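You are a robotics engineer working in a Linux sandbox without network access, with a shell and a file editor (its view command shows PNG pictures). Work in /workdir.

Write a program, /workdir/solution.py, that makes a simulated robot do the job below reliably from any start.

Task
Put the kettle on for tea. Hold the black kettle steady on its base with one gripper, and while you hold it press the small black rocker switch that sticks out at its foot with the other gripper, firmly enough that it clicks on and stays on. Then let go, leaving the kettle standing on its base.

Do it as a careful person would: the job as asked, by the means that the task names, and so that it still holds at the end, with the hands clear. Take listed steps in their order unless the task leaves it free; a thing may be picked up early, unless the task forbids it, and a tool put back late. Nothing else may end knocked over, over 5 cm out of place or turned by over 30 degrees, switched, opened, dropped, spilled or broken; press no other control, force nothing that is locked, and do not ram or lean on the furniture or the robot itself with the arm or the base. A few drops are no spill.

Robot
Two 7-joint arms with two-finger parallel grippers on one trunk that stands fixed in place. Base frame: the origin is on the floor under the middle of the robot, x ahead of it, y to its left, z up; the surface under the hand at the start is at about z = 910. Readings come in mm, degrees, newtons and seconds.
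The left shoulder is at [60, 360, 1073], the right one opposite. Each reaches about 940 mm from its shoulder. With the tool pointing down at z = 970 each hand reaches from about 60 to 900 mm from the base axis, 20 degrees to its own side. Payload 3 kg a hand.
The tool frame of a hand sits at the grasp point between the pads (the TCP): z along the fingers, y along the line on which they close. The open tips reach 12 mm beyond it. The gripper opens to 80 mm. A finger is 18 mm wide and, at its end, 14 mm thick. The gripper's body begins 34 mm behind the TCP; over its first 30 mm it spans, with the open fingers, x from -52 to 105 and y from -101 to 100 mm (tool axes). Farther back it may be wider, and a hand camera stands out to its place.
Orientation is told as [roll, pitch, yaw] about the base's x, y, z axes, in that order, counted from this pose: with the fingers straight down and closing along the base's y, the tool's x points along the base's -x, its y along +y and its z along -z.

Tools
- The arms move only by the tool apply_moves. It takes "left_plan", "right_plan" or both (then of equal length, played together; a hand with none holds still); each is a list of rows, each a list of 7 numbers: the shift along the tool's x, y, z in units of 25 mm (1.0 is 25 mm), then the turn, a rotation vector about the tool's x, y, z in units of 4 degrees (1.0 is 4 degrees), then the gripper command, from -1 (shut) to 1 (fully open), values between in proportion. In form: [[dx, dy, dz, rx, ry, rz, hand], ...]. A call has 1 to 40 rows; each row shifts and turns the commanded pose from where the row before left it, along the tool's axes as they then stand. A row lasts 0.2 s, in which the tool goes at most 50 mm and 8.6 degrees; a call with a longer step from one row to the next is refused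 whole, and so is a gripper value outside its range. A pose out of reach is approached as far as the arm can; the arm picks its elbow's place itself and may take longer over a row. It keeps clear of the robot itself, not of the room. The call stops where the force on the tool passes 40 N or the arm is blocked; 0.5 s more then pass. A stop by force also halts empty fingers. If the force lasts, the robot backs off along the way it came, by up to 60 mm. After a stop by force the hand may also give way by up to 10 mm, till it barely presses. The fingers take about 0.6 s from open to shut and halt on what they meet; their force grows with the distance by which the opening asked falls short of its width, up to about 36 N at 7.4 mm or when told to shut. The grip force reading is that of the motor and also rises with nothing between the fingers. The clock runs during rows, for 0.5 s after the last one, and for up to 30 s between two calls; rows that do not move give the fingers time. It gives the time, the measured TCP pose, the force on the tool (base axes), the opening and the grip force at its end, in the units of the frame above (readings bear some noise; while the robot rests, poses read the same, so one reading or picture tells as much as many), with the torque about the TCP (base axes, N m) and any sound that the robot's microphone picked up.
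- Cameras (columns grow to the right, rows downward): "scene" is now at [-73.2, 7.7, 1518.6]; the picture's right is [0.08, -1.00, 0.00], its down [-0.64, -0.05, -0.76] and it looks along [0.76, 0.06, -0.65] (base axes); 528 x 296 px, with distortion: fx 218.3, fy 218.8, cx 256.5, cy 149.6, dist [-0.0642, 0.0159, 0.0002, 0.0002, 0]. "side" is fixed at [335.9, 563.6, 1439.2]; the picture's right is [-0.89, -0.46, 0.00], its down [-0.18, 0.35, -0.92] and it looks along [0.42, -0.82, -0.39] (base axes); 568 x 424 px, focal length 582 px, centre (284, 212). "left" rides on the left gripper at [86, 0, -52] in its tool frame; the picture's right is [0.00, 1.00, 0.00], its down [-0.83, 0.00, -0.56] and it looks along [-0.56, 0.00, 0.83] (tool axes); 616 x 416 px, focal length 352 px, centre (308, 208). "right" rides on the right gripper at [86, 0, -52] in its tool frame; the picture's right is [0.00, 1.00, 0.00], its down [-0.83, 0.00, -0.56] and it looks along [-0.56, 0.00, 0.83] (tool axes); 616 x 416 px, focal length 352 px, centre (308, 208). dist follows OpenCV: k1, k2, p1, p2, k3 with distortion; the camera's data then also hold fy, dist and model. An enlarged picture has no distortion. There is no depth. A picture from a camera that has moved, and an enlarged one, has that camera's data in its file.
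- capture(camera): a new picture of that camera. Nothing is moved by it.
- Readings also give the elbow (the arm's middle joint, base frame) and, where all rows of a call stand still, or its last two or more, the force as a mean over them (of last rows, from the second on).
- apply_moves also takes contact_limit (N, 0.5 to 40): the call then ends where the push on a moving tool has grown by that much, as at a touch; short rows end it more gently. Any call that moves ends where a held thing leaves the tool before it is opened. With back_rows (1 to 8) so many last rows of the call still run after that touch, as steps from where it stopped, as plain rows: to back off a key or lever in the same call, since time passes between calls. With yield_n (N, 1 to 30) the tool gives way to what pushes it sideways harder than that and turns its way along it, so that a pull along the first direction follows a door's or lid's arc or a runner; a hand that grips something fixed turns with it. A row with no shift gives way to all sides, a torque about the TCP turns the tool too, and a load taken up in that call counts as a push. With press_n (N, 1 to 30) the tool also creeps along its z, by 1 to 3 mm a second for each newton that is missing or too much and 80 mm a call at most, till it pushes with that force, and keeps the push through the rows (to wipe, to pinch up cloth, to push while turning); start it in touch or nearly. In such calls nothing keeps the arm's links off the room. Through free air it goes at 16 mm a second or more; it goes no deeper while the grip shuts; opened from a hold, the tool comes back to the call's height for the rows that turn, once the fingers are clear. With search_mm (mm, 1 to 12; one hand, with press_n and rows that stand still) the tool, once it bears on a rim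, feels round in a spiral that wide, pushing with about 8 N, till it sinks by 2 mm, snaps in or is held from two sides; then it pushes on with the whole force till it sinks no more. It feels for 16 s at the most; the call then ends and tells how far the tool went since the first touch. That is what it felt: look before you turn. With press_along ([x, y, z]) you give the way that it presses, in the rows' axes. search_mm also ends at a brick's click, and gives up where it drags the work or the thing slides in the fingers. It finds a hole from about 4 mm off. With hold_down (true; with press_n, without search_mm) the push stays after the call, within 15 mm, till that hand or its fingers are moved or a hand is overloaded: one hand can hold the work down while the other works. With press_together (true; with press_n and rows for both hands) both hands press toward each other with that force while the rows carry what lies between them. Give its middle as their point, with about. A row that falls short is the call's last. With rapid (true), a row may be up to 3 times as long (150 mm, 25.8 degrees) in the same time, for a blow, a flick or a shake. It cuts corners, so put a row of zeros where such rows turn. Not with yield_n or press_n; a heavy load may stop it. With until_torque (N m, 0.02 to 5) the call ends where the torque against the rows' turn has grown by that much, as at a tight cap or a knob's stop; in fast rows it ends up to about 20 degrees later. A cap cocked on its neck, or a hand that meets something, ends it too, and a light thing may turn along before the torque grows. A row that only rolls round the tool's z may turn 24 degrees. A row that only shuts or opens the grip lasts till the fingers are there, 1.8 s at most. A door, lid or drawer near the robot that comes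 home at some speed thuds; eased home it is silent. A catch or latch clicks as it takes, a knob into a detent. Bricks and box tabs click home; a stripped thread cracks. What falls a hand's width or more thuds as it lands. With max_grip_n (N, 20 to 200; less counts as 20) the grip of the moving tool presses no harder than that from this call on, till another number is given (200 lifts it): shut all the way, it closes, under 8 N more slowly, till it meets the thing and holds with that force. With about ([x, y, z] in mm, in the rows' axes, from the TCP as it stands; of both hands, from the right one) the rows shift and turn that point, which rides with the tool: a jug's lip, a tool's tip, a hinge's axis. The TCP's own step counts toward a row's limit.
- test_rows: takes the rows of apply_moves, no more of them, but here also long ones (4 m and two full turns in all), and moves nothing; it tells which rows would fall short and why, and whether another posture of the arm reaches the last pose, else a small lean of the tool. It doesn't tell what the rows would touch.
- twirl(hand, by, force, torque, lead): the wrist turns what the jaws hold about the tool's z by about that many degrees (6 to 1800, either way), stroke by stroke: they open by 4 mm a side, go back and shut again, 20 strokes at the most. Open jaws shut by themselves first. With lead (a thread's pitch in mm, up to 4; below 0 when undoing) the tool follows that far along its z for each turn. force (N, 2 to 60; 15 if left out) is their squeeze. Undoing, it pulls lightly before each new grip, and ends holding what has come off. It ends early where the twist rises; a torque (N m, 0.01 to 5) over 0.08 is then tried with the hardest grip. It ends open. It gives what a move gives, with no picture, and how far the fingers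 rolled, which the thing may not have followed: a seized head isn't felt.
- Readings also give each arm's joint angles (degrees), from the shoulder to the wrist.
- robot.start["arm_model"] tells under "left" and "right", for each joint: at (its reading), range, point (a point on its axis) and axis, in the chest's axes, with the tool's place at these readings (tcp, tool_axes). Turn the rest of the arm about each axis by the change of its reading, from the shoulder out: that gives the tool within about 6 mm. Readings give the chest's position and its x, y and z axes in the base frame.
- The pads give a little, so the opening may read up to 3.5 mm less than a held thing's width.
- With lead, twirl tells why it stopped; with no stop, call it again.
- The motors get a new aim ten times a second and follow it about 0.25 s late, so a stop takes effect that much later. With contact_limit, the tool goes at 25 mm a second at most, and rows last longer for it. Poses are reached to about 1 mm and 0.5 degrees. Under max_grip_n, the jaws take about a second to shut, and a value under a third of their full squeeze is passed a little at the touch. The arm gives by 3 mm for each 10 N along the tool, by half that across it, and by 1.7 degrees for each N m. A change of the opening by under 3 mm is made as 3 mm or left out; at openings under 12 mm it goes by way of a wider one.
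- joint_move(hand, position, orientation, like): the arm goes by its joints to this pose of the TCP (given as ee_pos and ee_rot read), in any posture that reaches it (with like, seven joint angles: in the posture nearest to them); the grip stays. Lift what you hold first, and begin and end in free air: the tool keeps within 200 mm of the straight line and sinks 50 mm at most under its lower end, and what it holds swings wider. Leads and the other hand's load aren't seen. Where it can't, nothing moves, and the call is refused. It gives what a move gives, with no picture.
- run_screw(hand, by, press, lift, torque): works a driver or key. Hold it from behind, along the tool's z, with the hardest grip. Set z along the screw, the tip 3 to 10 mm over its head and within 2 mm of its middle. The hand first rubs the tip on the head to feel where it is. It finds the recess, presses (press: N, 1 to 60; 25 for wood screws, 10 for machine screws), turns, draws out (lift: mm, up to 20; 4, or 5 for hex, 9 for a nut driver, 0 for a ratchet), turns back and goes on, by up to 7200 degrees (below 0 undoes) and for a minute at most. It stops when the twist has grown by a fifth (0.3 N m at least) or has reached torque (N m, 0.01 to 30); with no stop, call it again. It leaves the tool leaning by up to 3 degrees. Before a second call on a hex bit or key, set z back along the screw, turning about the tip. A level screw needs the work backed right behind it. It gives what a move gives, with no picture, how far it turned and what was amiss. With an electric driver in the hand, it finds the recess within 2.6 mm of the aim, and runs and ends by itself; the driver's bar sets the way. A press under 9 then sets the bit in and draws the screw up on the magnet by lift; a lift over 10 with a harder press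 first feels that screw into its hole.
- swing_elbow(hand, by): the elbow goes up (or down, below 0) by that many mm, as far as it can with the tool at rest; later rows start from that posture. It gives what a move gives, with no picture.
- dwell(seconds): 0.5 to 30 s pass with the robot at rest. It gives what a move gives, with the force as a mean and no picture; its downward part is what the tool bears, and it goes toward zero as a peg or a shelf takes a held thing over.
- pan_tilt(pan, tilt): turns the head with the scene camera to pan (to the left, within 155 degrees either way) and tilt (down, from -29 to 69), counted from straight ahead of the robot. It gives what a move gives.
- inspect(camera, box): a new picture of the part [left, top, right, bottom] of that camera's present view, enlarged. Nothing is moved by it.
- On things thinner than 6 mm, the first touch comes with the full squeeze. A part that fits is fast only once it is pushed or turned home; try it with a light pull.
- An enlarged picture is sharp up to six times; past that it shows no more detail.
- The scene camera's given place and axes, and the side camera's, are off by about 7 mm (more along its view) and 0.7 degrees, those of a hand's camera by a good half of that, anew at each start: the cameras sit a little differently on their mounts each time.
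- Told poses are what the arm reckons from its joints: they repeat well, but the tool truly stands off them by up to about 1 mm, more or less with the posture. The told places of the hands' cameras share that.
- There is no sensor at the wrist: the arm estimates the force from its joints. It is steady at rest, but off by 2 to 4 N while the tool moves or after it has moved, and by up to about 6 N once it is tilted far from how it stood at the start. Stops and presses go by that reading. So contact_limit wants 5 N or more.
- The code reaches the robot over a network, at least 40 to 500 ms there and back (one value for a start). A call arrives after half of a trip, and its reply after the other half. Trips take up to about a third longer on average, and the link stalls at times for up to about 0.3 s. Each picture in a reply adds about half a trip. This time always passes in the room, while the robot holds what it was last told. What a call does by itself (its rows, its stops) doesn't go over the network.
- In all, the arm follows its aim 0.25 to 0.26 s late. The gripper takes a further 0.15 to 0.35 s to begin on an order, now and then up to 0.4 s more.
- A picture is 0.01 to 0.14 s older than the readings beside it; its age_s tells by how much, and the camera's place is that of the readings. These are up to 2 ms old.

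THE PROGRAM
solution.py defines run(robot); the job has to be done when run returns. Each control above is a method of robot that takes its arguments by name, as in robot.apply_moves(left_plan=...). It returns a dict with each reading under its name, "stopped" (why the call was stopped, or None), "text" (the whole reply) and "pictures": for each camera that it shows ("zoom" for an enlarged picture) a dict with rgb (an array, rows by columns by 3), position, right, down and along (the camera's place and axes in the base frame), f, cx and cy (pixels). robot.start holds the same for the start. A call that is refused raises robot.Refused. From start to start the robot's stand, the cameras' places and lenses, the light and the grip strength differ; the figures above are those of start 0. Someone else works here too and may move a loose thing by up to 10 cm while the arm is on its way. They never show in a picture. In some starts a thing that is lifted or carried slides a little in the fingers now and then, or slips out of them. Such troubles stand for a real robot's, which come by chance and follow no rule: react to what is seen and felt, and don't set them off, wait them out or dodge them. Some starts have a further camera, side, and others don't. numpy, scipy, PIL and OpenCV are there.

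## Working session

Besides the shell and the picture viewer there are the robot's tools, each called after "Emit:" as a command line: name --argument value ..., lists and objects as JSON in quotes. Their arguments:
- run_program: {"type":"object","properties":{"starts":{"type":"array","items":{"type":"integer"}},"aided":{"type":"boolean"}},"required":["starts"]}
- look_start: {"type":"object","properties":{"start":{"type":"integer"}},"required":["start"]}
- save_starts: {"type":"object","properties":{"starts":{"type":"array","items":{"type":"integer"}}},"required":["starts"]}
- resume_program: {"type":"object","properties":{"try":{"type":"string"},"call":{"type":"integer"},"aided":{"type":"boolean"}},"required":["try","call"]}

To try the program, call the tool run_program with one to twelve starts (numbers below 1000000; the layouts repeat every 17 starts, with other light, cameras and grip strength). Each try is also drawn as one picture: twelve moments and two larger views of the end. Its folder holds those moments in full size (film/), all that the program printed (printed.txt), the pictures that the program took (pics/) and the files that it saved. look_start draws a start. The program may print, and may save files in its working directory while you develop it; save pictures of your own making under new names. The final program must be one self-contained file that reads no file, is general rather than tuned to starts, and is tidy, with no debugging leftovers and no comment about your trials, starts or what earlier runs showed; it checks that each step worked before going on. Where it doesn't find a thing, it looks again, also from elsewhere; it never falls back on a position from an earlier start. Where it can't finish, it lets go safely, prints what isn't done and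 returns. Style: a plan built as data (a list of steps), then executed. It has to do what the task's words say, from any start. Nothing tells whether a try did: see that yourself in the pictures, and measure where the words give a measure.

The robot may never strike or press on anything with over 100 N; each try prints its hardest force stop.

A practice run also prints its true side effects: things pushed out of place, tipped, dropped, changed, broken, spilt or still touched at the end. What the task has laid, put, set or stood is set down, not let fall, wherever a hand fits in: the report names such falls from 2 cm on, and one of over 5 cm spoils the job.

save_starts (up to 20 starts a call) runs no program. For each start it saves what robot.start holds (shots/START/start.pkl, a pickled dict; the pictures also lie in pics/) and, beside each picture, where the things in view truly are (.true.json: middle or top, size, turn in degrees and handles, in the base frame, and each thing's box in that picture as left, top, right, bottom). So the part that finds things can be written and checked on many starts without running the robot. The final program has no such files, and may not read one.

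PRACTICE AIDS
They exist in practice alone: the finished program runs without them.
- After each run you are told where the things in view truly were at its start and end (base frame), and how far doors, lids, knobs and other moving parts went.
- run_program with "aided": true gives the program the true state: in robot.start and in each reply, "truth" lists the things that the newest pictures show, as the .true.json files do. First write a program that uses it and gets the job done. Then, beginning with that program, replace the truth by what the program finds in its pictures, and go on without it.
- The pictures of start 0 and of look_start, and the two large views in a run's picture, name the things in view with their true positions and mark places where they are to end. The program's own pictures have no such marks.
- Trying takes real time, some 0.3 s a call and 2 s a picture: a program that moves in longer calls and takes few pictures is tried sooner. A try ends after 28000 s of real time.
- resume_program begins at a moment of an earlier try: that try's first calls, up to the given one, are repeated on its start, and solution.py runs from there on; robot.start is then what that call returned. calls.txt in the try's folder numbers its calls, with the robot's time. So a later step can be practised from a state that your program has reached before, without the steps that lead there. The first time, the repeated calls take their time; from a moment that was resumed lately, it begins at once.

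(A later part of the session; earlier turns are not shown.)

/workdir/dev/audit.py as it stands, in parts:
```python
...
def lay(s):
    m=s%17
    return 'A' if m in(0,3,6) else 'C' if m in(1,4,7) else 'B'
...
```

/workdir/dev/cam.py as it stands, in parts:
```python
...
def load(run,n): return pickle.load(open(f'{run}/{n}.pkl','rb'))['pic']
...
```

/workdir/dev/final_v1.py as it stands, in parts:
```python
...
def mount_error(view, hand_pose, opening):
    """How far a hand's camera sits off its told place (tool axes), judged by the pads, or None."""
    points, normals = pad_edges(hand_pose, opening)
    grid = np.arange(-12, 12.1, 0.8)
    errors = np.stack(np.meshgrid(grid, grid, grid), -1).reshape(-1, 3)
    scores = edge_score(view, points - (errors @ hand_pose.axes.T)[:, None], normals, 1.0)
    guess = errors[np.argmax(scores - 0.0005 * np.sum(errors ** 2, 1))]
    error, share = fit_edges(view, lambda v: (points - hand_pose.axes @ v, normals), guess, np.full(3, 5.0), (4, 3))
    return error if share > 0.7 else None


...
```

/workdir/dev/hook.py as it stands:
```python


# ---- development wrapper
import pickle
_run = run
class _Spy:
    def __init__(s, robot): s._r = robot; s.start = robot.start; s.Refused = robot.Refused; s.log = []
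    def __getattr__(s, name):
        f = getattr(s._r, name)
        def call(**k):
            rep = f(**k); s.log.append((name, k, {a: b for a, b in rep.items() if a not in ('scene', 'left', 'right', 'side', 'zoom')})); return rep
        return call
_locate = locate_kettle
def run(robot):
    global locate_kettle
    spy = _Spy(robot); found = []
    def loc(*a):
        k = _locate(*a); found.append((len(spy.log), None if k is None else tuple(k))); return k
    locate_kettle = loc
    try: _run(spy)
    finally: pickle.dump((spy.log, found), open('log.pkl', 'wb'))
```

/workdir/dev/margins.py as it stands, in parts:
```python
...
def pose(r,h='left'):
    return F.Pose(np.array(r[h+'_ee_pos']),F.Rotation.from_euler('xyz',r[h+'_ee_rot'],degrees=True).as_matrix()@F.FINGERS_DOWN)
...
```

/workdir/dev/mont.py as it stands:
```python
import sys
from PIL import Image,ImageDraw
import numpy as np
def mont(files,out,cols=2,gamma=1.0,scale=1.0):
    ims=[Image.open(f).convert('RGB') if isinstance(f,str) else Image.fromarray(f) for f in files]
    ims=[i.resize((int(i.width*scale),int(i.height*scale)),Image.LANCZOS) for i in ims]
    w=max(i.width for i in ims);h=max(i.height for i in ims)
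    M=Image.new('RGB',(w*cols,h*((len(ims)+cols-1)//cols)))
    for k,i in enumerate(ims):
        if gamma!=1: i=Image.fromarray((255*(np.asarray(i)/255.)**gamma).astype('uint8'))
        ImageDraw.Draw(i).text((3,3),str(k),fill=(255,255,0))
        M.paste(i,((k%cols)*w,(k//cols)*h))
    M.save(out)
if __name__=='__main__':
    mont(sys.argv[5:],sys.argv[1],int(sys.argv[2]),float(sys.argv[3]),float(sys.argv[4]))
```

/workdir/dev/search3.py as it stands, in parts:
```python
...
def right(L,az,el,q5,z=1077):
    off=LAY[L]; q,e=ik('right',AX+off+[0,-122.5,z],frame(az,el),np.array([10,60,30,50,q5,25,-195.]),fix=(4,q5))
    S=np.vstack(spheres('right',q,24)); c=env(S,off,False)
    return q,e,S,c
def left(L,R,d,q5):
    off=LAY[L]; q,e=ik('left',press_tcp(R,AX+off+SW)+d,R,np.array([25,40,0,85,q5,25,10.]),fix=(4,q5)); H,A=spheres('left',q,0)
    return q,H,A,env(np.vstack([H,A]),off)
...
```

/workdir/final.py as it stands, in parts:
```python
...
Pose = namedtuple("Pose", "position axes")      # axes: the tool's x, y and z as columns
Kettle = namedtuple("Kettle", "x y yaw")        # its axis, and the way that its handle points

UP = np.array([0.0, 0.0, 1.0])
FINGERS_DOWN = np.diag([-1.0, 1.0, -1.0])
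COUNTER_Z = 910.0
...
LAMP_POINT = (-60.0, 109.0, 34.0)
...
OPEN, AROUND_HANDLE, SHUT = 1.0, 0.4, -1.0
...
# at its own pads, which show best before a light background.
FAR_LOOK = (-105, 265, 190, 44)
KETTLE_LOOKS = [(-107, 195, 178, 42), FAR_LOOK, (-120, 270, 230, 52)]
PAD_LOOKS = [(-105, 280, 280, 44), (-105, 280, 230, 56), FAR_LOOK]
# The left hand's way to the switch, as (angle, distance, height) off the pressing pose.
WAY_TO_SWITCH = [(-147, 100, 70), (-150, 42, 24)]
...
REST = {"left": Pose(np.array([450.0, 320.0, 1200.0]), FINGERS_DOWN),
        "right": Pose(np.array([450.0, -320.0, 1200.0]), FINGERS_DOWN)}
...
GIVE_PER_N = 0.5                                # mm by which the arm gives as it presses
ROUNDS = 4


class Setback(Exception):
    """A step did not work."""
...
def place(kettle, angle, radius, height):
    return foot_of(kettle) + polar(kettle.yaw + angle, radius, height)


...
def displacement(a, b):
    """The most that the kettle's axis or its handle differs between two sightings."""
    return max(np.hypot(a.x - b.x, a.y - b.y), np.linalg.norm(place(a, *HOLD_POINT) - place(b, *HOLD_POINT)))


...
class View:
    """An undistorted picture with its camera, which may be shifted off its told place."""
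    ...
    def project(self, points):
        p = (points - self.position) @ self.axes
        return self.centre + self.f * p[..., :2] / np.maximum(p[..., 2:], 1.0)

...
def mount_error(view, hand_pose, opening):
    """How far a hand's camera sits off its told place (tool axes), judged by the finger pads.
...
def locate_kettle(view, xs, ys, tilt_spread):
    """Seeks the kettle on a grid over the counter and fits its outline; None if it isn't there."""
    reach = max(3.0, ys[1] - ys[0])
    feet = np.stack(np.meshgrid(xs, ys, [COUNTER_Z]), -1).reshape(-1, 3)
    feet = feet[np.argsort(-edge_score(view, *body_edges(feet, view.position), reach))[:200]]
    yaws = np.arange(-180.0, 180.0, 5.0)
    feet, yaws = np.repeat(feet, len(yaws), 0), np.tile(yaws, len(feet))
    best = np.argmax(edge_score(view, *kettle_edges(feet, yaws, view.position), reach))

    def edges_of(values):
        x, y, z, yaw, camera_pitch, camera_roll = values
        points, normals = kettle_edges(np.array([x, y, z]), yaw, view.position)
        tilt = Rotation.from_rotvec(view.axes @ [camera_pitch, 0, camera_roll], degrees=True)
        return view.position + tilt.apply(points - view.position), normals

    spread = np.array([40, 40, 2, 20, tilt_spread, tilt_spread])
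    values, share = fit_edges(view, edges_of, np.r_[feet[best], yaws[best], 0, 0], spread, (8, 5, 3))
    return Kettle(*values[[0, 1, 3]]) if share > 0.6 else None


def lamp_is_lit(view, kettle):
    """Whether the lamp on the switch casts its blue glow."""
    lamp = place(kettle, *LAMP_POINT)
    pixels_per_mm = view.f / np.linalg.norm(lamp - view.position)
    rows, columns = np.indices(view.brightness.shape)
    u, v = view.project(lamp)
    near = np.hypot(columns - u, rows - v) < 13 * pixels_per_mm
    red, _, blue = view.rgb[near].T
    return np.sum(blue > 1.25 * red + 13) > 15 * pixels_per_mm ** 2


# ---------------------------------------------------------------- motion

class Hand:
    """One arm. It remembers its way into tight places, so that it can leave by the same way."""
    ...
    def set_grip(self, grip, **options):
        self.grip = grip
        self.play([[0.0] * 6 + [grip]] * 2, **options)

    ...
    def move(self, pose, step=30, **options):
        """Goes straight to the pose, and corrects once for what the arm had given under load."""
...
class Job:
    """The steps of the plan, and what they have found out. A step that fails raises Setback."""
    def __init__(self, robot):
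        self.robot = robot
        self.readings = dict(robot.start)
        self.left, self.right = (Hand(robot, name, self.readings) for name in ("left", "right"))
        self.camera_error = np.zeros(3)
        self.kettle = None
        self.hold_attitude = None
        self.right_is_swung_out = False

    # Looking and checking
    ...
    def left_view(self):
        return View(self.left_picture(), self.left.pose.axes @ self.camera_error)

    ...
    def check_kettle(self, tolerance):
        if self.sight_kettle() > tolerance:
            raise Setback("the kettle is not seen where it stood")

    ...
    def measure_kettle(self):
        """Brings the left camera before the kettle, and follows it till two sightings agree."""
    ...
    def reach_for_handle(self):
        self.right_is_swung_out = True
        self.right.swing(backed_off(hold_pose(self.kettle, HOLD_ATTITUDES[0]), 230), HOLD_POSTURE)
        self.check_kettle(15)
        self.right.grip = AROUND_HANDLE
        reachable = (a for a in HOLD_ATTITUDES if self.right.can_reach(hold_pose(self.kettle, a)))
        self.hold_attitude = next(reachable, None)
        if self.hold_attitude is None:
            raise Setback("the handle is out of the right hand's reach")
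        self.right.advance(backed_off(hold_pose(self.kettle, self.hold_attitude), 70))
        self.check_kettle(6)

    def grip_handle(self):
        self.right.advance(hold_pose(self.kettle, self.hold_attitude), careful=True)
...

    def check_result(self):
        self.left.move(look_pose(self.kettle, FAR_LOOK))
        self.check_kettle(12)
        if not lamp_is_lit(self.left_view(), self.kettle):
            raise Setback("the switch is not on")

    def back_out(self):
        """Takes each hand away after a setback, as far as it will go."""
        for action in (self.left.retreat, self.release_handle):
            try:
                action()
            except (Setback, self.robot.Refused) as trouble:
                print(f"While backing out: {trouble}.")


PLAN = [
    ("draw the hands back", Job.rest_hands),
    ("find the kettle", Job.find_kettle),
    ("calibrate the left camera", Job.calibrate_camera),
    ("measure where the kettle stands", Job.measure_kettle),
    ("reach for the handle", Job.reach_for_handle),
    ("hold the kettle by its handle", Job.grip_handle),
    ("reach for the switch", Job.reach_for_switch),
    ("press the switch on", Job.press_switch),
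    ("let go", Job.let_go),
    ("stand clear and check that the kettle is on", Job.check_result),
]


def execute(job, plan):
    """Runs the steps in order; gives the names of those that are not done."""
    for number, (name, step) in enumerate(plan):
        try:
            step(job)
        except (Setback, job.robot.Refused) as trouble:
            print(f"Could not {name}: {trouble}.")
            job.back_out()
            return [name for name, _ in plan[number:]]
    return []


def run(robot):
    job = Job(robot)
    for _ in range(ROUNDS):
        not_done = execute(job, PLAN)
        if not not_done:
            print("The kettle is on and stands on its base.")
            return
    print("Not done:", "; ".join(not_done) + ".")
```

```bash
cd /workdir && python3 dev/audit.py -v runs/012_start43 | cut -c1-290 | sed -n 1,32p;  python3 dev/audit.py -v runs/012_start43 | grep "contact_limit': 1[048]}\|max_grip" | cut -c1-250; python3 dev/margins.py runs/012_start43; python3 dev/audit.py runs/012_start* | grep -v "^   clear" | cut -c1-220
```

```text
runs/012_start43 B sightings err: (-3.8,-15.1,-0.7) (-0.7,-2.2,-0.8) (-1.6,-1.2,-0.6) (-1.5,-1.3,-0.6) (-1.6,-1.2,-0.5) (-1.5,-1.2,-0.5) (-1.6,-0.5,-0.7) (-1.4,-1.4,-0.8) (-3.5,-14.4,-1.1) (-0.8,-0.8,-1.1) (-1.4,0.3,-0.8) (-1.4,0.3,-0.8) (-1.5,0.3,-0.8) (-1.4,0.3,-0.7) (-1.9,1.2,-1.1) (-1.
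1 apply_moves 2.0 ['left_plan'] {} L [449.2, 320.1, 1199.7] [-0.5, -0.5, 1.0] R [475.4, -240.6, 1298.0] [0.0, -0.5, -0.6] 80.0   {}
2 apply_moves 3.6 ['right_plan'] {} L [449.2, 320.4, 1199.8] [0.1, -1.6, 0.2] R [450.6, -319.5, 1199.7] [-0.3, 0.5, -0.3] 80.0   {}
3 pan_tilt 4.9 [] {} L [449.1, 320.3, 1199.9] [0.4, -1.0, 0.4] R [450.5, -319.5, 1199.9] [-0.5, 0.4, -0.3] 80.0   {}
5 apply_moves 8.8 ['left_plan'] {} L [601.7, 118.4, 1189.9] [1.7, 1.0, -2.9] R [450.1, -319.2, 1200.1] [0.0, 0.0, -1.0] 80.0   {}
8 apply_moves 13.5 ['left_plan'] {} L [689.3, 115.8, 1088.4] [3.0, 0.8, -2.3] R [450.3, -319.6, 1200.0] [0.0, 0.9, -0.1] 80.0   {}
10 joint_move 20.4 [] {} L [689.3, 116.8, 1088.4] [2.8, 0.3, -2.0] R [724.6, -178.0, 1211.1] [-0.8, 0.7, 1.5] 80.0   {}
13 apply_moves 23.5 ['right_plan'] {} L [689.0, 117.0, 1088.9] [2.9, 0.1, -2.4] R [826.6, -99.4, 1117.9] [-1.8, -0.2, 1.0] 56.0   {}
15 apply_moves 28.5 ['right_plan'] {'contact_limit': 10.0} L [689.1, 116.9, 1088.7] [2.9, 1.4, -0.4] R [871.9, -64.7, 1076.1] [-1.5, -0.2, 0.5] 56.0   {'r:rack': 22, 'r:kettle': 27}
17 apply_moves 31.3 ['right_plan'] {'max_grip_n': 30.0} L [689.1, 116.9, 1088.7] [2.9, 1.5, -0.4] R [872.1, -65.1, 1076.0] [-1.4, -2.5, 0.3] 24.2   {'r:rack': 22}
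18 dwell 32.4 [] {} L [689.1, 116.9, 1088.7] [2.8, 1.4, -0.5] R [872.1, -65.0, 1076.0] [-1.3, -2.4, 0.2] 24.2   {'r:rack': 22}
20 apply_moves 36.6 ['left_plan'] {} L [717.5, 79.3, 1037.5] [1.6, 2.4, -1.5] R [872.1, -64.9, 1075.9] [-1.4, 0.2, 0.2] 24.2   {'r:rack': 22}
21 apply_moves 40.2 ['left_plan'] {'contact_limit': 10.0} L [749.2, 32.2, 991.7] [1.2, -0.8, -0.1] R [872.2, -65.0, 1075.9] [-1.2, -0.1, 0.3] 24.2   {'r:rack': 22}
22 apply_moves 42.6 ['left_plan'] {'contact_limit': 10.0} L [771.5, -3.7, 978.6] [0.4, 0.2, -0.3] R [872.2, -65.0, 1075.9] [-1.3, 0.6, 0.3] 24.2   {'l:rack': 21, 'l:kettle': 16, 'r:rack': 22, 'hands': 18}
23 dwell 43.7 [] {} L [771.4, -3.8, 978.9] [0.5, 0.1, -0.3] R [872.2, -65.0, 1075.9] [-1.9, 0.2, 0.2] 24.2   {'l:rack': 21, 'l:kettle': 16, 'r:rack': 22, 'hands': 18}
24 apply_moves 47.9 ['left_plan'] {'contact_limit': 10} L [772.0, -4.0, 956.3] [2.3, 0.9, 5.1] R [872.2, -65.0, 1075.8] [-1.9, -0.9, 0.4] 24.2  click {'l:rack': 19, 'l:plate': 28, 'l:cutl': 9, 'l:kettle': 15, 'r:rack': 22, 'hands': 21}
25 apply_moves 48.9 ['left_plan'] {} L [770.5, -3.9, 975.1] [2.3, 0.4, -0.8] R [872.3, -65.0, 1075.9] [-0.9, -0.1, 0.5] 24.2   {'l:rack': 19, 'l:cutl': 13, 'l:kettle': 15, 'r:rack': 22, 'hands': 21}
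26 apply_moves 49.7 ['left_plan'] {} L [771.8, -4.2, 979.9] [1.8, -1.1, -2.1] R [872.2, -65.0, 1075.9] [-1.8, -0.2, 0.5] 24.2   {'l:rack': 20, 'l:cutl': 29, 'l:kettle': 16, 'r:rack': 22, 'hands': 17}
27 apply_moves 51.1 ['left_plan'] {} L [749.2, 32.0, 991.3] [1.7, 0.6, -0.6] R [872.2, -65.0, 1075.9] [-1.0, -0.5, 0.5] 24.2   {'l:rack': 28, 'l:kettle': 17, 'r:rack': 22, 'hands': 21}
28 dwell 52.2 [] {} L [749.3, 32.1, 991.2] [1.4, 0.7, -1.2] R [872.3, -65.0, 1075.9] [-1.4, -0.5, 0.6] 24.2   {'l:kettle': 30, 'r:rack': 22}
30 apply_moves 54.6 ['left_plan'] {} L [717.2, 79.5, 1037.0] [2.8, -0.7, -1.5] R [872.3, -65.0, 1075.9] [-1.0, -0.4, 0.6] 24.2   {'r:rack': 22}
31 apply_moves 56.4 ['left_plan'] {} L [688.9, 117.3, 1088.8] [2.5, 0.5, -2.1] R [872.2, -65.0, 1075.9] [-0.8, -0.3, 0.6] 24.2   {'r:rack': 22}
32 apply_moves 57.8 ['right_plan'] {} L [689.1, 117.4, 1088.5] [2.5, 0.3, -2.2] R [872.3, -64.2, 1075.9] [-1.4, -1.0, 0.0] 56.2   {'r:rack': 21, 'r:kettle': 26}
33 apply_moves 59.6 ['right_plan'] {} L [689.3, 117.0, 1088.4] [2.5, 0.1, -2.1] R [826.1, -99.7, 1117.4] [-0.9, 0.1, 0.4] 56.2   {}
34 apply_moves 63.0 ['right_plan'] {} L [689.3, 117.3, 1088.3] [2.1, 1.2, -2.6] R [725.9, -178.0, 1211.5] [-0.3, 1.2, -0.2] 56.2   {}
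35 apply_moves 64.3 ['left_plan'] {} L [618.6, 130.0, 1099.9] [3.6, 0.1, -3.4] R [725.5, -177.9, 1211.7] [0.1, 0.8, 0.6] 56.2   {}
38 apply_moves 68.6 ['left_plan'] {} L [448.5, 318.5, 1201.4] [-0.4, 0.0, -0.1] R [725.8, -178.0, 1211.6] [-0.8, -0.2, 1.3] 56.2   {}
39 apply_moves 69.4 ['left_plan'] {} L [450.4, 320.0, 1199.4] [0.6, -1.1, -1.4] R [725.8, -178.1, 1211.5] [-0.1, 0.1, 1.5] 56.2   {}
40 joint_move 74.4 [] {} L [450.4, 319.9, 1199.6] [-0.4, 1.1, -1.6] R [450.1, -320.1, 1199.5] [0.4, -0.6, 0.1] 56.2   {}
41 apply_moves 75.7 ['right_plan'] {} L [450.3, 320.0, 1199.6] [-0.6, 1.1, -1.6] R [450.1, -320.0, 1200.8] [0.1, -0.3, -0.6] 80.0   {}
42 pan_tilt 76.8 [] {} L [450.3, 320.0, 1199.6] [-0.6, 1.1, -1.5] R [450.1, -320.0, 1200.8] [0.1, -0.3, -0.6] 80.0   {}
44 apply_moves 80.7 ['left_plan'] {} L [601.5, 121.9, 1189.9] [3.9, 0.0, -0.9] R [449.8, -319.9, 1200.9] [0.2, -0.3, -0.3] 80.0   {}
17 apply_moves 31.3 ['right_plan'] {'max_grip_n': 30.0} L [689.1, 116.9, 1088.7] [2.9, 1.5, -0.4] R [872.1, -65.1, 1076.0] [-1.4, -2.5, 0.3] 24.2   {'r:rack': 22}
24 apply_moves 47.9 ['left_plan'] {'contact_limit': 10} L [772.0, -4.0, 956.3] [2.3, 0.9, 5.1] R [872.2, -65.0, 1075.8] [-1.9, -0.9, 0.4] 24.2  click {'l:rack': 19, 'l:plate': 28, 'l:cutl': 9, 'l:kettle': 15, 'r:rack': 22, 'hands': 21}
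56 apply_moves 102.9 ['right_plan'] {'max_grip_n': 30.0} L [690.4, 117.7, 1088.2] [3.7, -1.4, -1.7] R [872.5, -63.4, 1074.6] [-1.2, -0.7, 0.7] 24.2   {'r:rack': 21}
63 apply_moves 118.8 ['left_plan'] {'contact_limit': 10} L [770.1, -3.0, 956.1] [2.0, -1.2, 4.9] R [872.6, -63.4, 1074.5] [-0.7, -0.3, 0.7] 24.0   {'l:top': 30, 'l:rack': 21, 'l:plate': 27, 'l:cutl': 8, 'l:kettle': 16, 'r:rack': 21, 'hands': 22}
94 apply_moves 177.1 ['right_plan'] {'max_grip_n': 30.0} L [689.2, 119.2, 1088.0] [0.7, 0.7, -1.9] R [870.7, -61.6, 1076.1] [-1.8, -0.1, -0.2] 24.5   {'r:rack': 23}
101 apply_moves 192.4 ['left_plan'] {'contact_limit': 10} L [769.5, 0.9, 956.0] [0.2, 0.4, 6.5] R [871.0, -61.2, 1075.9] [-1.9, -1.5, 0.6] 24.5  click {'l:top': 29, 'l:rack': 26, 'l:plate': 26, 'l:cutl': 7, 'l:kettle': 14, 'r:rack': 22, 'hands': 24}
132 apply_moves 249.1 ['right_plan'] {'max_grip_n': 30.0} L [691.5, 124.0, 1088.2] [1.9, -0.5, -1.2] R [870.0, -59.6, 1075.2] [-1.4, -2.8, 0.6] 24.2   {'r:rack': 21}
139 apply_moves 264.5 ['left_plan'] {'contact_limit': 10} L [769.4, 3.6, 956.2] [1.1, 0.4, 4.5] R [870.1, -59.3, 1075.1] [-0.6, -3.1, 1.0] 24.0  click {'l:rack': 28, 'l:plate': 27, 'l:cutl': 8, 'l:kettle': 12, 'r:rack': 21, 'hands': 23}
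43 S0.97 fp0.55 fp0.23 M1.00 [ 0.  -2.5  0.3] 1.00 0.98 0.98 0.98 0.92 0.94 1.00 1.00 S0.94 fp0.55 fp0.25 1.00 1.00 0.98 0.98 0.98 0.92 0.92 1.00 1.00 S0.94 fp0.58 fp0.25 1.00 1.00 0.97 0.98 0.98 0.92 0.95 1.00 1.00 S0.94 fp0.55 fp0.28 0.98 0.98 0.98 0.98 0.97 0.91 0.91 1.00 1.00 lamp [0, 0, 0, 0, 0, 0, 80, 5, 0, 60, 91, 73, 74, 82, 77, 69, 78, 12, 6, 76, 86, 79, 77, 81, 0, 0, 82, 0, 0, 0, 0, 0, 0, 0, 0, 0, 72, 0, 0]
runs/012_start1003 A sightings err: (-6.5,13.4,0.7) (-1.2,-0.9,-0.5) (-2.2,-0.1,-0.2) (-2.2,-0.1,-0.2) (-2.3,-0.0,-0.2) (-2.0,-0.1,-0.2) (-2.2,-0.3,0.1) (-1.5,-1.0,-0.1)
runs/012_start34 A sightings err: (2.0,16.0,0.6) (0.1,1.5,-0.0) (-1.3,1.7,0.3) (-1.3,1.9,0.3) (-1.4,1.8,0.3) (-1.3,1.7,0.2) (-1.7,2.1,0.3) (-1.1,1.9,0.2)
runs/012_start38 C sightings err: (-11.2,11.1,0.2) (-0.8,-0.8,-0.3) (-1.7,-0.1,-0.1) (-1.7,0.0,-0.0) (-1.8,-0.1,-0.0) (-1.8,-0.1,-0.1) (-1.7,-0.0,-0.0) (-1.4,-0.5,-0.0)
runs/012_start400010 A sightings err: (-3.8,11.6,0.4) (-1.0,2.6,0.1) (-2.5,2.2,0.3) (-2.3,2.7,0.3) (-2.3,2.6,0.3) (-2.1,2.6,0.3) (-2.5,4.1,-0.1) (-2.2,4.4,-0.3)
runs/012_start41 C sightings err: (-7.4,-4.0,0.2) (-0.2,0.3,0.2) (-0.1,0.5,0.3) (-0.3,0.5,0.3) (-0.2,0.6,0.3) (-0.3,0.6,0.3) (-0.1,-0.2,0.8) (0.5,-0.3,0.5)
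runs/012_start43 B sightings err: (-3.8,-15.1,-0.7) (-0.7,-2.2,-0.8) (-1.6,-1.2,-0.6) (-1.5,-1.3,-0.6) (-1.6,-1.2,-0.5) (-1.5,-1.2,-0.5) (-1.6,-0.5,-0.7) (-1.4,-1.4,-0.8) (-3.5,-14.4,-1.1) (-0.8,-0.8,-1.1) (-1.4,0.3,-0.8
runs/012_start5204 B sightings err: (-1.5,2.3,-0.0) (0.4,1.2,-0.1) (-0.6,1.2,0.2) (-1.0,1.3,0.3) (-0.8,1.5,0.3) (-0.6,1.2,0.3) (-0.9,0.7,0.5) (-0.8,0.8,0.4)
runs/012_start77777 B sightings err: (-19.5,13.9,0.6) (-0.6,1.1,-0.2) (-0.7,2.2,0.2) (-1.0,1.9,0.2) (-1.1,1.6,0.1) (-0.8,1.7,0.2) (-0.8,2.1,0.0) (-0.8,1.7,-0.0)
```

```bash
cd /workdir && python3 - <<'E'
import sys,pickle,glob; sys.path[:0]=['/workdir/dev']
import numpy as np,cv2
from mont import mont
log,_=pickle.load(open('runs/012_start43/log.pkl','rb'))
idx=[i for i,(n,_,r) in enumerate(log) if n=='capture']; print([i+1 for i in idx])
mont([log[i][2]['pictures']['left']['rgb'] for i in [idx[k] for k in (0,2,5,6,7,9)]],'view/a.png',3,.7,.85)
E
```

```text
[6, 7, 9, 11, 14, 16, 19, 29, 36, 37, 45, 46, 48, 50, 53, 55, 58, 68, 75, 76, 83, 84, 86, 88, 91, 93, 96, 106, 113, 114, 121, 122, 124, 126, 129, 131, 134, 144, 151, 152]
```

View /workdir/view/a.png

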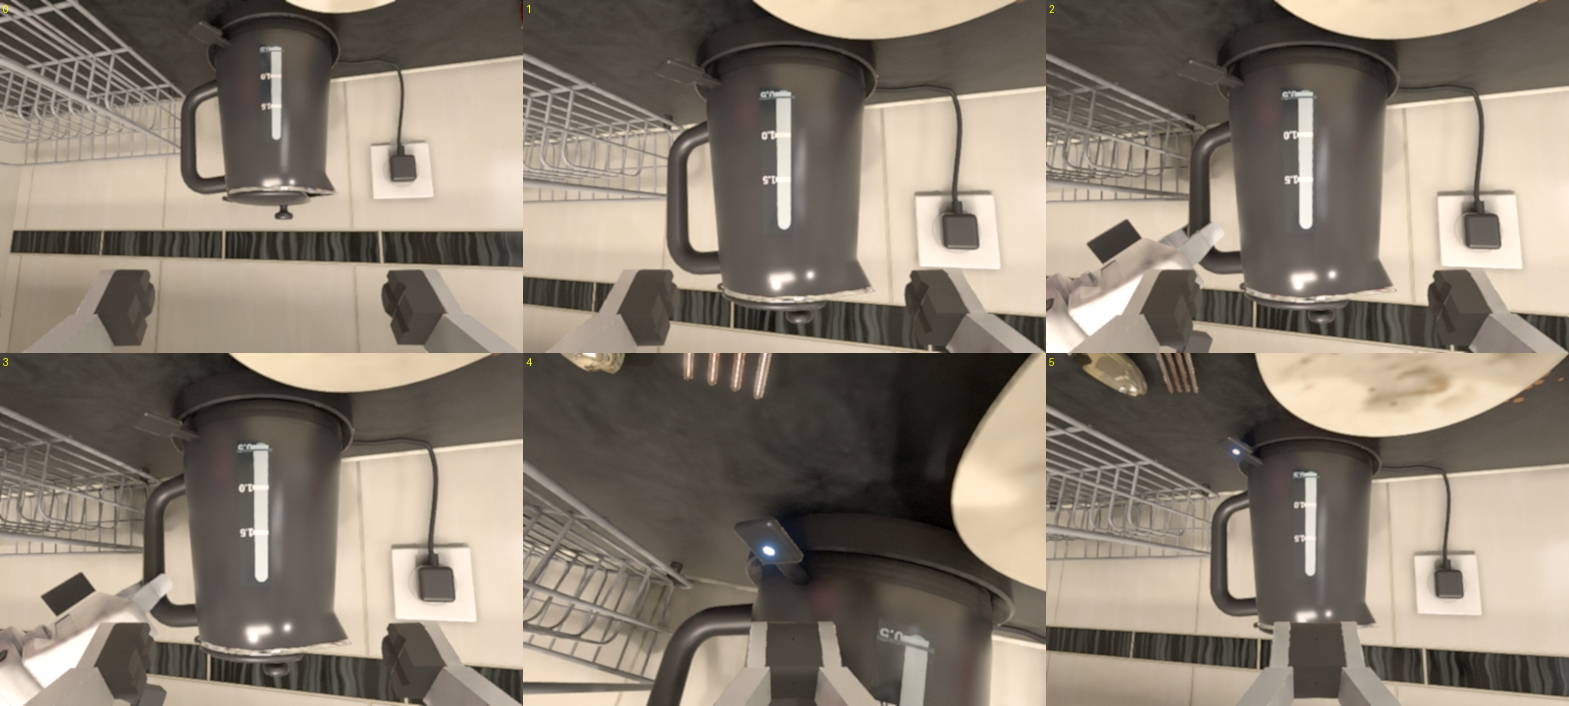

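```bash
cd /workdir && python3 - <<'E'
import pickle
log,_=pickle.load(open('runs/012_start43/log.pkl','rb'))
for i,(n,k,r) in enumerate(log):
    if 'heard' in r or i in range(88,96): print(i+1,n,r.get('t'),[x for x in k],r.get('heard'),r.get('right_ee_pos'),r.get('right_wrist_force'),r.get('right_grip_width'))
E
cat > dev/lampfeat.py <<'E'
import sys,pickle,glob,re; sys.path[:0]=['/workdir','/workdir/dev']
import numpy as np,cv2, final as F
from margins import pose,lay,LAY
data=[]
for run in sorted(glob.glob('runs/009_*')+glob.glob('runs/01[0-9]_*')):
    s=int(re.search(r'start(\d+)',run).group(1)); off=LAY[lay(s)]; K=F.Kettle(875+off[0],8.3+off[1],-90)
    log,_=pickle.load(open(run+'/log.pkl','rb')); on=False; err=None
    for i,(n,k,r) in enumerate(log):
        if 'left_ee_pos' in r: last=r
        if r.get('heard') and 'left_plan' in k: on=True
        if s==43 and i>90: break
        if n=='capture' and last['left_ee_pos'][0]>500:
            p=r['pictures']['left']
            if err is None: err,_=F.mount_error(F.View(p),pose(last),last['left_grip_width'])
            v=F.View(p,pose(last).axes@err); l=F.place(K,*F.LAMP_POINT); d=np.linalg.norm(l-v.position); ppm=v.f/d
            R=int(30*ppm); crop=cv2.getRectSubPix(p['rgb'],(2*R+1,2*R+1),tuple(float(x) for x in v.project(l)))
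            data.append((s,i+1,on,d,ppm,crop))
pickle.dump(data,open('/tmp/lamp.pkl','wb')); print(len(data))
E
python3 dev/lampfeat.py
cat > /tmp/f.py <<'E'
import pickle,numpy as np,cv2
data=pickle.load(open('/tmp/lamp.pkl','rb')); out=[]
for s,i,on,d,ppm,c in data:
    c=c.astype('float32'); R=c.shape[0]//2; rr=np.hypot(*(np.indices(c.shape[:2])-R))/ppm; near=rr<13
    b=cv2.GaussianBlur(c,(0,0),1.0*ppm); bl=(b[...,2]+10)/(b[...,0]+10); rel=bl/np.median(bl[rr<30])
    g=c.mean(2); y,x=np.unravel_index(np.argmax(g*near),g.shape)
    out.append((s,i,on,d,rel[near].max(),(rel[near]>1.15).sum()/ppm**2,g[near].max(),(g[near]>150).sum()/ppm**2,rr[y,x]))
o=np.array(out); np.set_printoptions(precision=2,suppress=True)
for lo,hi in((0,200),(200,290),(290,600)):
  for on in(0,1):
    m=(o[:,2]==on)&(o[:,3]>lo)&(o[:,3]<=hi)
    if m.any(): print(lo,hi,'on',on,m.sum(),'min',o[m,4:].min(0),'med',np.median(o[m,4:],0),'max',o[m,4:].max(0))
E
python3 /tmp/f.py
```

```text
24 apply_moves 47.9 ['left_plan', 'contact_limit'] click [872.2, -65.0, 1075.8] [-1.9, -0.9, 0.4] 24.2
89 test_rows None ['right_plan'] None None None None
90 apply_moves 167.3 ['right_plan'] None [826.0, -97.6, 1117.3] [-1.5, 0.9, 0.2] 56.0
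91 capture None ['camera'] None None None None
92 apply_moves 173.4 ['right_plan', 'contact_limit'] click [870.6, -60.8, 1076.1] [-0.5, 0.2, -0.3] 56.0
93 capture None ['camera'] None None None None
94 apply_moves 177.1 ['right_plan', 'max_grip_n'] None [870.7, -61.6, 1076.1] [-1.8, -0.1, -0.2] 24.5
95 dwell 178.2 ['seconds'] None [870.8, -61.6, 1076.1] [-3.2, -1.0, -0.2] 24.5
96 capture None ['camera'] None None None None
101 apply_moves 192.4 ['left_plan', 'contact_limit'] click [871.0, -61.2, 1075.9] [-1.9, -1.5, 0.6] 24.5
107 apply_moves 198.9 ['left_plan'] click [871.0, -60.9, 1075.8] [-2.6, -1.0, 0.6] 24.5
139 apply_moves 264.5 ['left_plan', 'contact_limit'] click [870.1, -59.3, 1075.1] [-0.6, -3.1, 1.0] 24.0
146 apply_moves 272.9 ['left_plan'] click [870.1, -59.0, 1075.2] [-0.6, -1.9, 0.5] 24.0
246
0 200 on 1 26 min [  1.97 230.19 228.33  15.11   0.95] med [  2.1  282.   250.67  18.13   2.87] max [  2.48 322.62 255.    21.24   6.38]
200 290 on 0 67 min [ 1.03  0.   43.67  0.    8.58] med [ 1.05  0.   78.33  0.   12.55] max [  1.1    0.   158.33   0.54  13.  ]
200 290 on 1 8 min [  1.77 330.03 235.33  27.32   1.47] med [  1.8  345.55 253.17  34.07   2.14] max [  1.84 354.51 255.    34.39   3.05]
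290 600 on 0 89 min [ 1.02  0.   50.33  0.    5.72] med [ 1.06  0.   73.67  0.    9.5 ] max [  1.2    3.48 136.33   0.    12.84]
290 600 on 1 56 min [  1.52 183.61 219.    20.15   0.  ] med [  1.63 290.79 251.17  26.95   2.92] max [  1.87 378.77 255.    56.63  10.39]
```

```bash
cd /workdir && python3 - <<'E'
s=open('final.py').read()
def rep(a,b,n=1):
    global s
    assert s.count(a)==n,(a,s.count(a))
    s=s.replace(a,b)
a=s.index('def lamp_is_lit'); b=s.index('# ---------------------------------------------------------------- motion')
s=s[:a]+'''def lamp_is_lit(view, kettle):
    """Whether the lamp on the switch glows: the picture is bluer there than round about."""
    lamp = place(kettle, *LAMP_POINT)
    pixels_per_mm = view.f / np.linalg.norm(lamp - view.position)
    rows, columns = np.indices(view.brightness.shape)
    u, v = view.project(lamp)
    distance = np.hypot(columns - u, rows - v) / pixels_per_mm
    rgb = cv2.GaussianBlur(view.rgb, (0, 0), pixels_per_mm) + 10
    blueness = rgb[..., 2] / rgb[..., 0]
    glowing = blueness[distance < 13] > 1.15 * np.median(blueness[distance < 30])
    return glowing.sum() / pixels_per_mm ** 2 > 50


'''+s[b:]
rep('if share > 0.6 else None','if share > 0.7 else None')
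rep('''FAR_LOOK = (-105, 265, 190, 44)
KETTLE_LOOKS = [(-107, 195, 178, 42), FAR_LOOK, (-120, 270, 230, 52)]
PAD_LOOKS = [(-105, 280, 280, 44), (-105, 280, 230, 56), FAR_LOOK]
''','''KETTLE_LOOKS = [(-107, 195, 178, 42), (-105, 265, 190, 44), (-120, 270, 230, 52)]
PAD_LOOKS = [(-105, 280, 280, 44), (-105, 280, 230, 56), (-105, 265, 190, 44)]
''')
rep('''ROUNDS = 4
''','''MOST_SETBACKS = 5
''')
rep('''# its axis, and the way that its handle points
''','''# its axis, and the way that its handle points
Step = namedtuple("Step", "name action on_setback")
START_OVER, TRY_AGAIN = "start over", "try again"
''')
rep('''        self.kettle = None
        self.hold_attitude = None
''','''        self.kettle = None
        self.kettle_before_grip = None
        self.hold_attitude = None
''')
rep('''        self.check_kettle(6)
        self.right.set_grip(SHUT''','''        self.check_kettle(6)
        self.kettle_before_grip = self.kettle
        self.right.set_grip(SHUT''')
a=s.index('    def check_result(self):'); b=s.index('    def back_out(self):')
s=s[:a]+'''    def check_standing(self):
        self.left.grip = OPEN
        self.measure_kettle()
        if displacement(self.kettle, self.kettle_before_grip) > 12:
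            raise Setback("the kettle has shifted on its base")

    def check_still_on(self):
        if not any(lamp_is_lit(self.left_view(), self.kettle) for _ in range(2)):
            raise Setback("its lamp is dark")

    def stand_clear(self):
        self.left.move(REST["left"])

'''+s[b:]
a=s.index('PLAN = [')
s=s[:a]+'''PLAN = [
    Step("draw the hands back", Job.rest_hands, TRY_AGAIN),
    Step("find the kettle", Job.find_kettle, START_OVER),
    Step("calibrate the left camera", Job.calibrate_camera, START_OVER),
    Step("measure where the kettle stands", Job.measure_kettle, START_OVER),
    Step("reach for the handle", Job.reach_for_handle, START_OVER),
    Step("hold the kettle by its handle", Job.grip_handle, START_OVER),
    Step("reach for the switch", Job.reach_for_switch, START_OVER),
    Step("press the switch on", Job.press_switch, START_OVER),
    Step("let go", Job.let_go, TRY_AGAIN),
    Step("confirm that the kettle stands on its base", Job.check_standing, TRY_AGAIN),
    Step("confirm that the kettle is still on", Job.check_still_on, START_OVER),
    Step("stand clear", Job.stand_clear, TRY_AGAIN),
]


def execute(job, plan):
    """Runs the steps in order, going back after a setback; gives the steps that are not done."""
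    number = setbacks = 0
    while number < len(plan):
        step = plan[number]
        try:
            step.action(job)
            number += 1
        except (Setback, job.robot.Refused) as trouble:
            print(f"Could not {step.name}: {trouble}.")
            job.back_out()
            setbacks += 1
            if setbacks == MOST_SETBACKS:
                break
            if step.on_setback == START_OVER:
                number = 0
    return plan[number:]


def run(robot):
    not_done = execute(Job(robot), PLAN)
    if not_done:
        print("Not done:", "; ".join(step.name for step in not_done) + ".")
    else:
        print("The kettle is on and stands on its base.")
'''
open('final.py','w').write(s)
E
cat > /tmp/l2.py <<'E'
import sys,pickle,glob,re; sys.path[:0]=['/workdir','/workdir/dev']
import numpy as np, final as F
from margins import pose,lay,LAY
bad=n_=0
for run in sorted(glob.glob('runs/009_*')+glob.glob('runs/01[0-9]_*')):
    s=int(re.search(r'start(\d+)',run).group(1)); off=LAY[lay(s)]; K=F.Kettle(875+off[0],8.3+off[1],-90)
    log,_=pickle.load(open(run+'/log.pkl','rb')); on=False; err=None
    for i,(n,k,r) in enumerate(log):
        if 'left_ee_pos' in r: last=r
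        if r.get('heard'): on=not on
        if n=='capture' and last['left_ee_pos'][0]>500:
            p=r['pictures']['left']
            if err is None: err,_=F.mount_error(F.View(p),pose(last),last['left_grip_width'])
            got=F.lamp_is_lit(F.View(p,pose(last).axes@err),K); n_+=1
            if got!=on: bad+=1; print(run,i+1,got,on)
print(n_,bad)
E
python3 /tmp/l2.py
cat > dev/wait.py <<'E'


_run0=run
def run(robot):
    _run0(robot)
    for _ in range(14):
        r=robot.dwell(seconds=10)
        if r.get('heard'): print('t',r['t'],r['heard'])
E
cat final.py dev/wait.py dev/hook.py > solution.py
```

```text
261 0
```

Emit:
run_program --starts '[43]' --aided true

```text
start 43: the program ran to its end; ended at 219 s after 53 calls; force stops 0; side effects: none; picture: runs/013_start43/film.png
truly, at the start (base frame, mm): kettle middle [875.0, 26.0, 1024.0], turned -90.0 degrees; kettle switch middle [778.0, 2.0, 948.0], turned to 0.0 degrees (shut 0.0, open 14.0); dirty mug middle [560.0, 210.0, 957.0], turned -60.0 degrees; dish cloth middle [567.0, -173.0, 911.0], its own corners [[498.0, -70.0, 913.0], [492.0, -267.0, 911.0], [630.0, -274.0, 911.0], [637.0, -77.0, 911.0]], 100% lying open; folded tea towel middle [565.0, -400.0, 918.0], turned -90.0 degrees; dirty fork middle [605.0, 30.0, 921.0], turned -15.0 degrees; dirty side plate middle [710.0, 170.0, 920.0], turned -90.0 degrees
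truly, at the end (base frame, mm): kettle middle [875.0, 27.0, 1024.0], turned -90.0 degrees; kettle switch middle [779.0, 3.0, 948.0], turned to -0.0 degrees (shut 0.0, open 14.0); dirty mug middle [560.0, 210.0, 957.0], turned -60.0 degrees; kettle lid middle [876.0, 55.0, 1125.0], turned to -0.0 degrees (shut 0.0, open 82.0); dish rack middle [810.0, -320.0, 973.0], turned -90.0 degrees; dish cloth middle [567.0, -173.0, 911.0], its own corners [[498.0, -70.0, 913.0], [492.0, -267.0, 911.0], [630.0, -274.0, 911.0], [637.0, -77.0, 911.0]], 100% lying open; dirty spoon middle [605.0, -30.0, 919.0], turned -5.0 degrees; dirty dinner plate middle [635.0, 410.0, 922.0], turned -90.0 degrees; dirty fork middle [605.0, 30.0, 921.0], turned -15.0 degrees; folded tea towel middle [565.0, -400.0, 918.0], turned -90.0 degrees; kettle base middle [875.0, 58.0, 921.0], turned -90.0 degrees; dirty side plate middle [710.0, 170.0, 920.0], turned -90.0 degrees; dish brush middle [545.0, 690.0, 930.0], turned -84.0 degrees
truly, parts that move: kettle switch turns from 0 (shut) to 14 (open) degrees: 0 at the start, 0 to 14 on the way, -0 at the end; kettle lid turns from 0 (shut) to 82 (open) degrees: -0 at the start, -0 to -0 on the way, -0 at the end
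The kettle is on and stands on its base.
t 176.6 click
```

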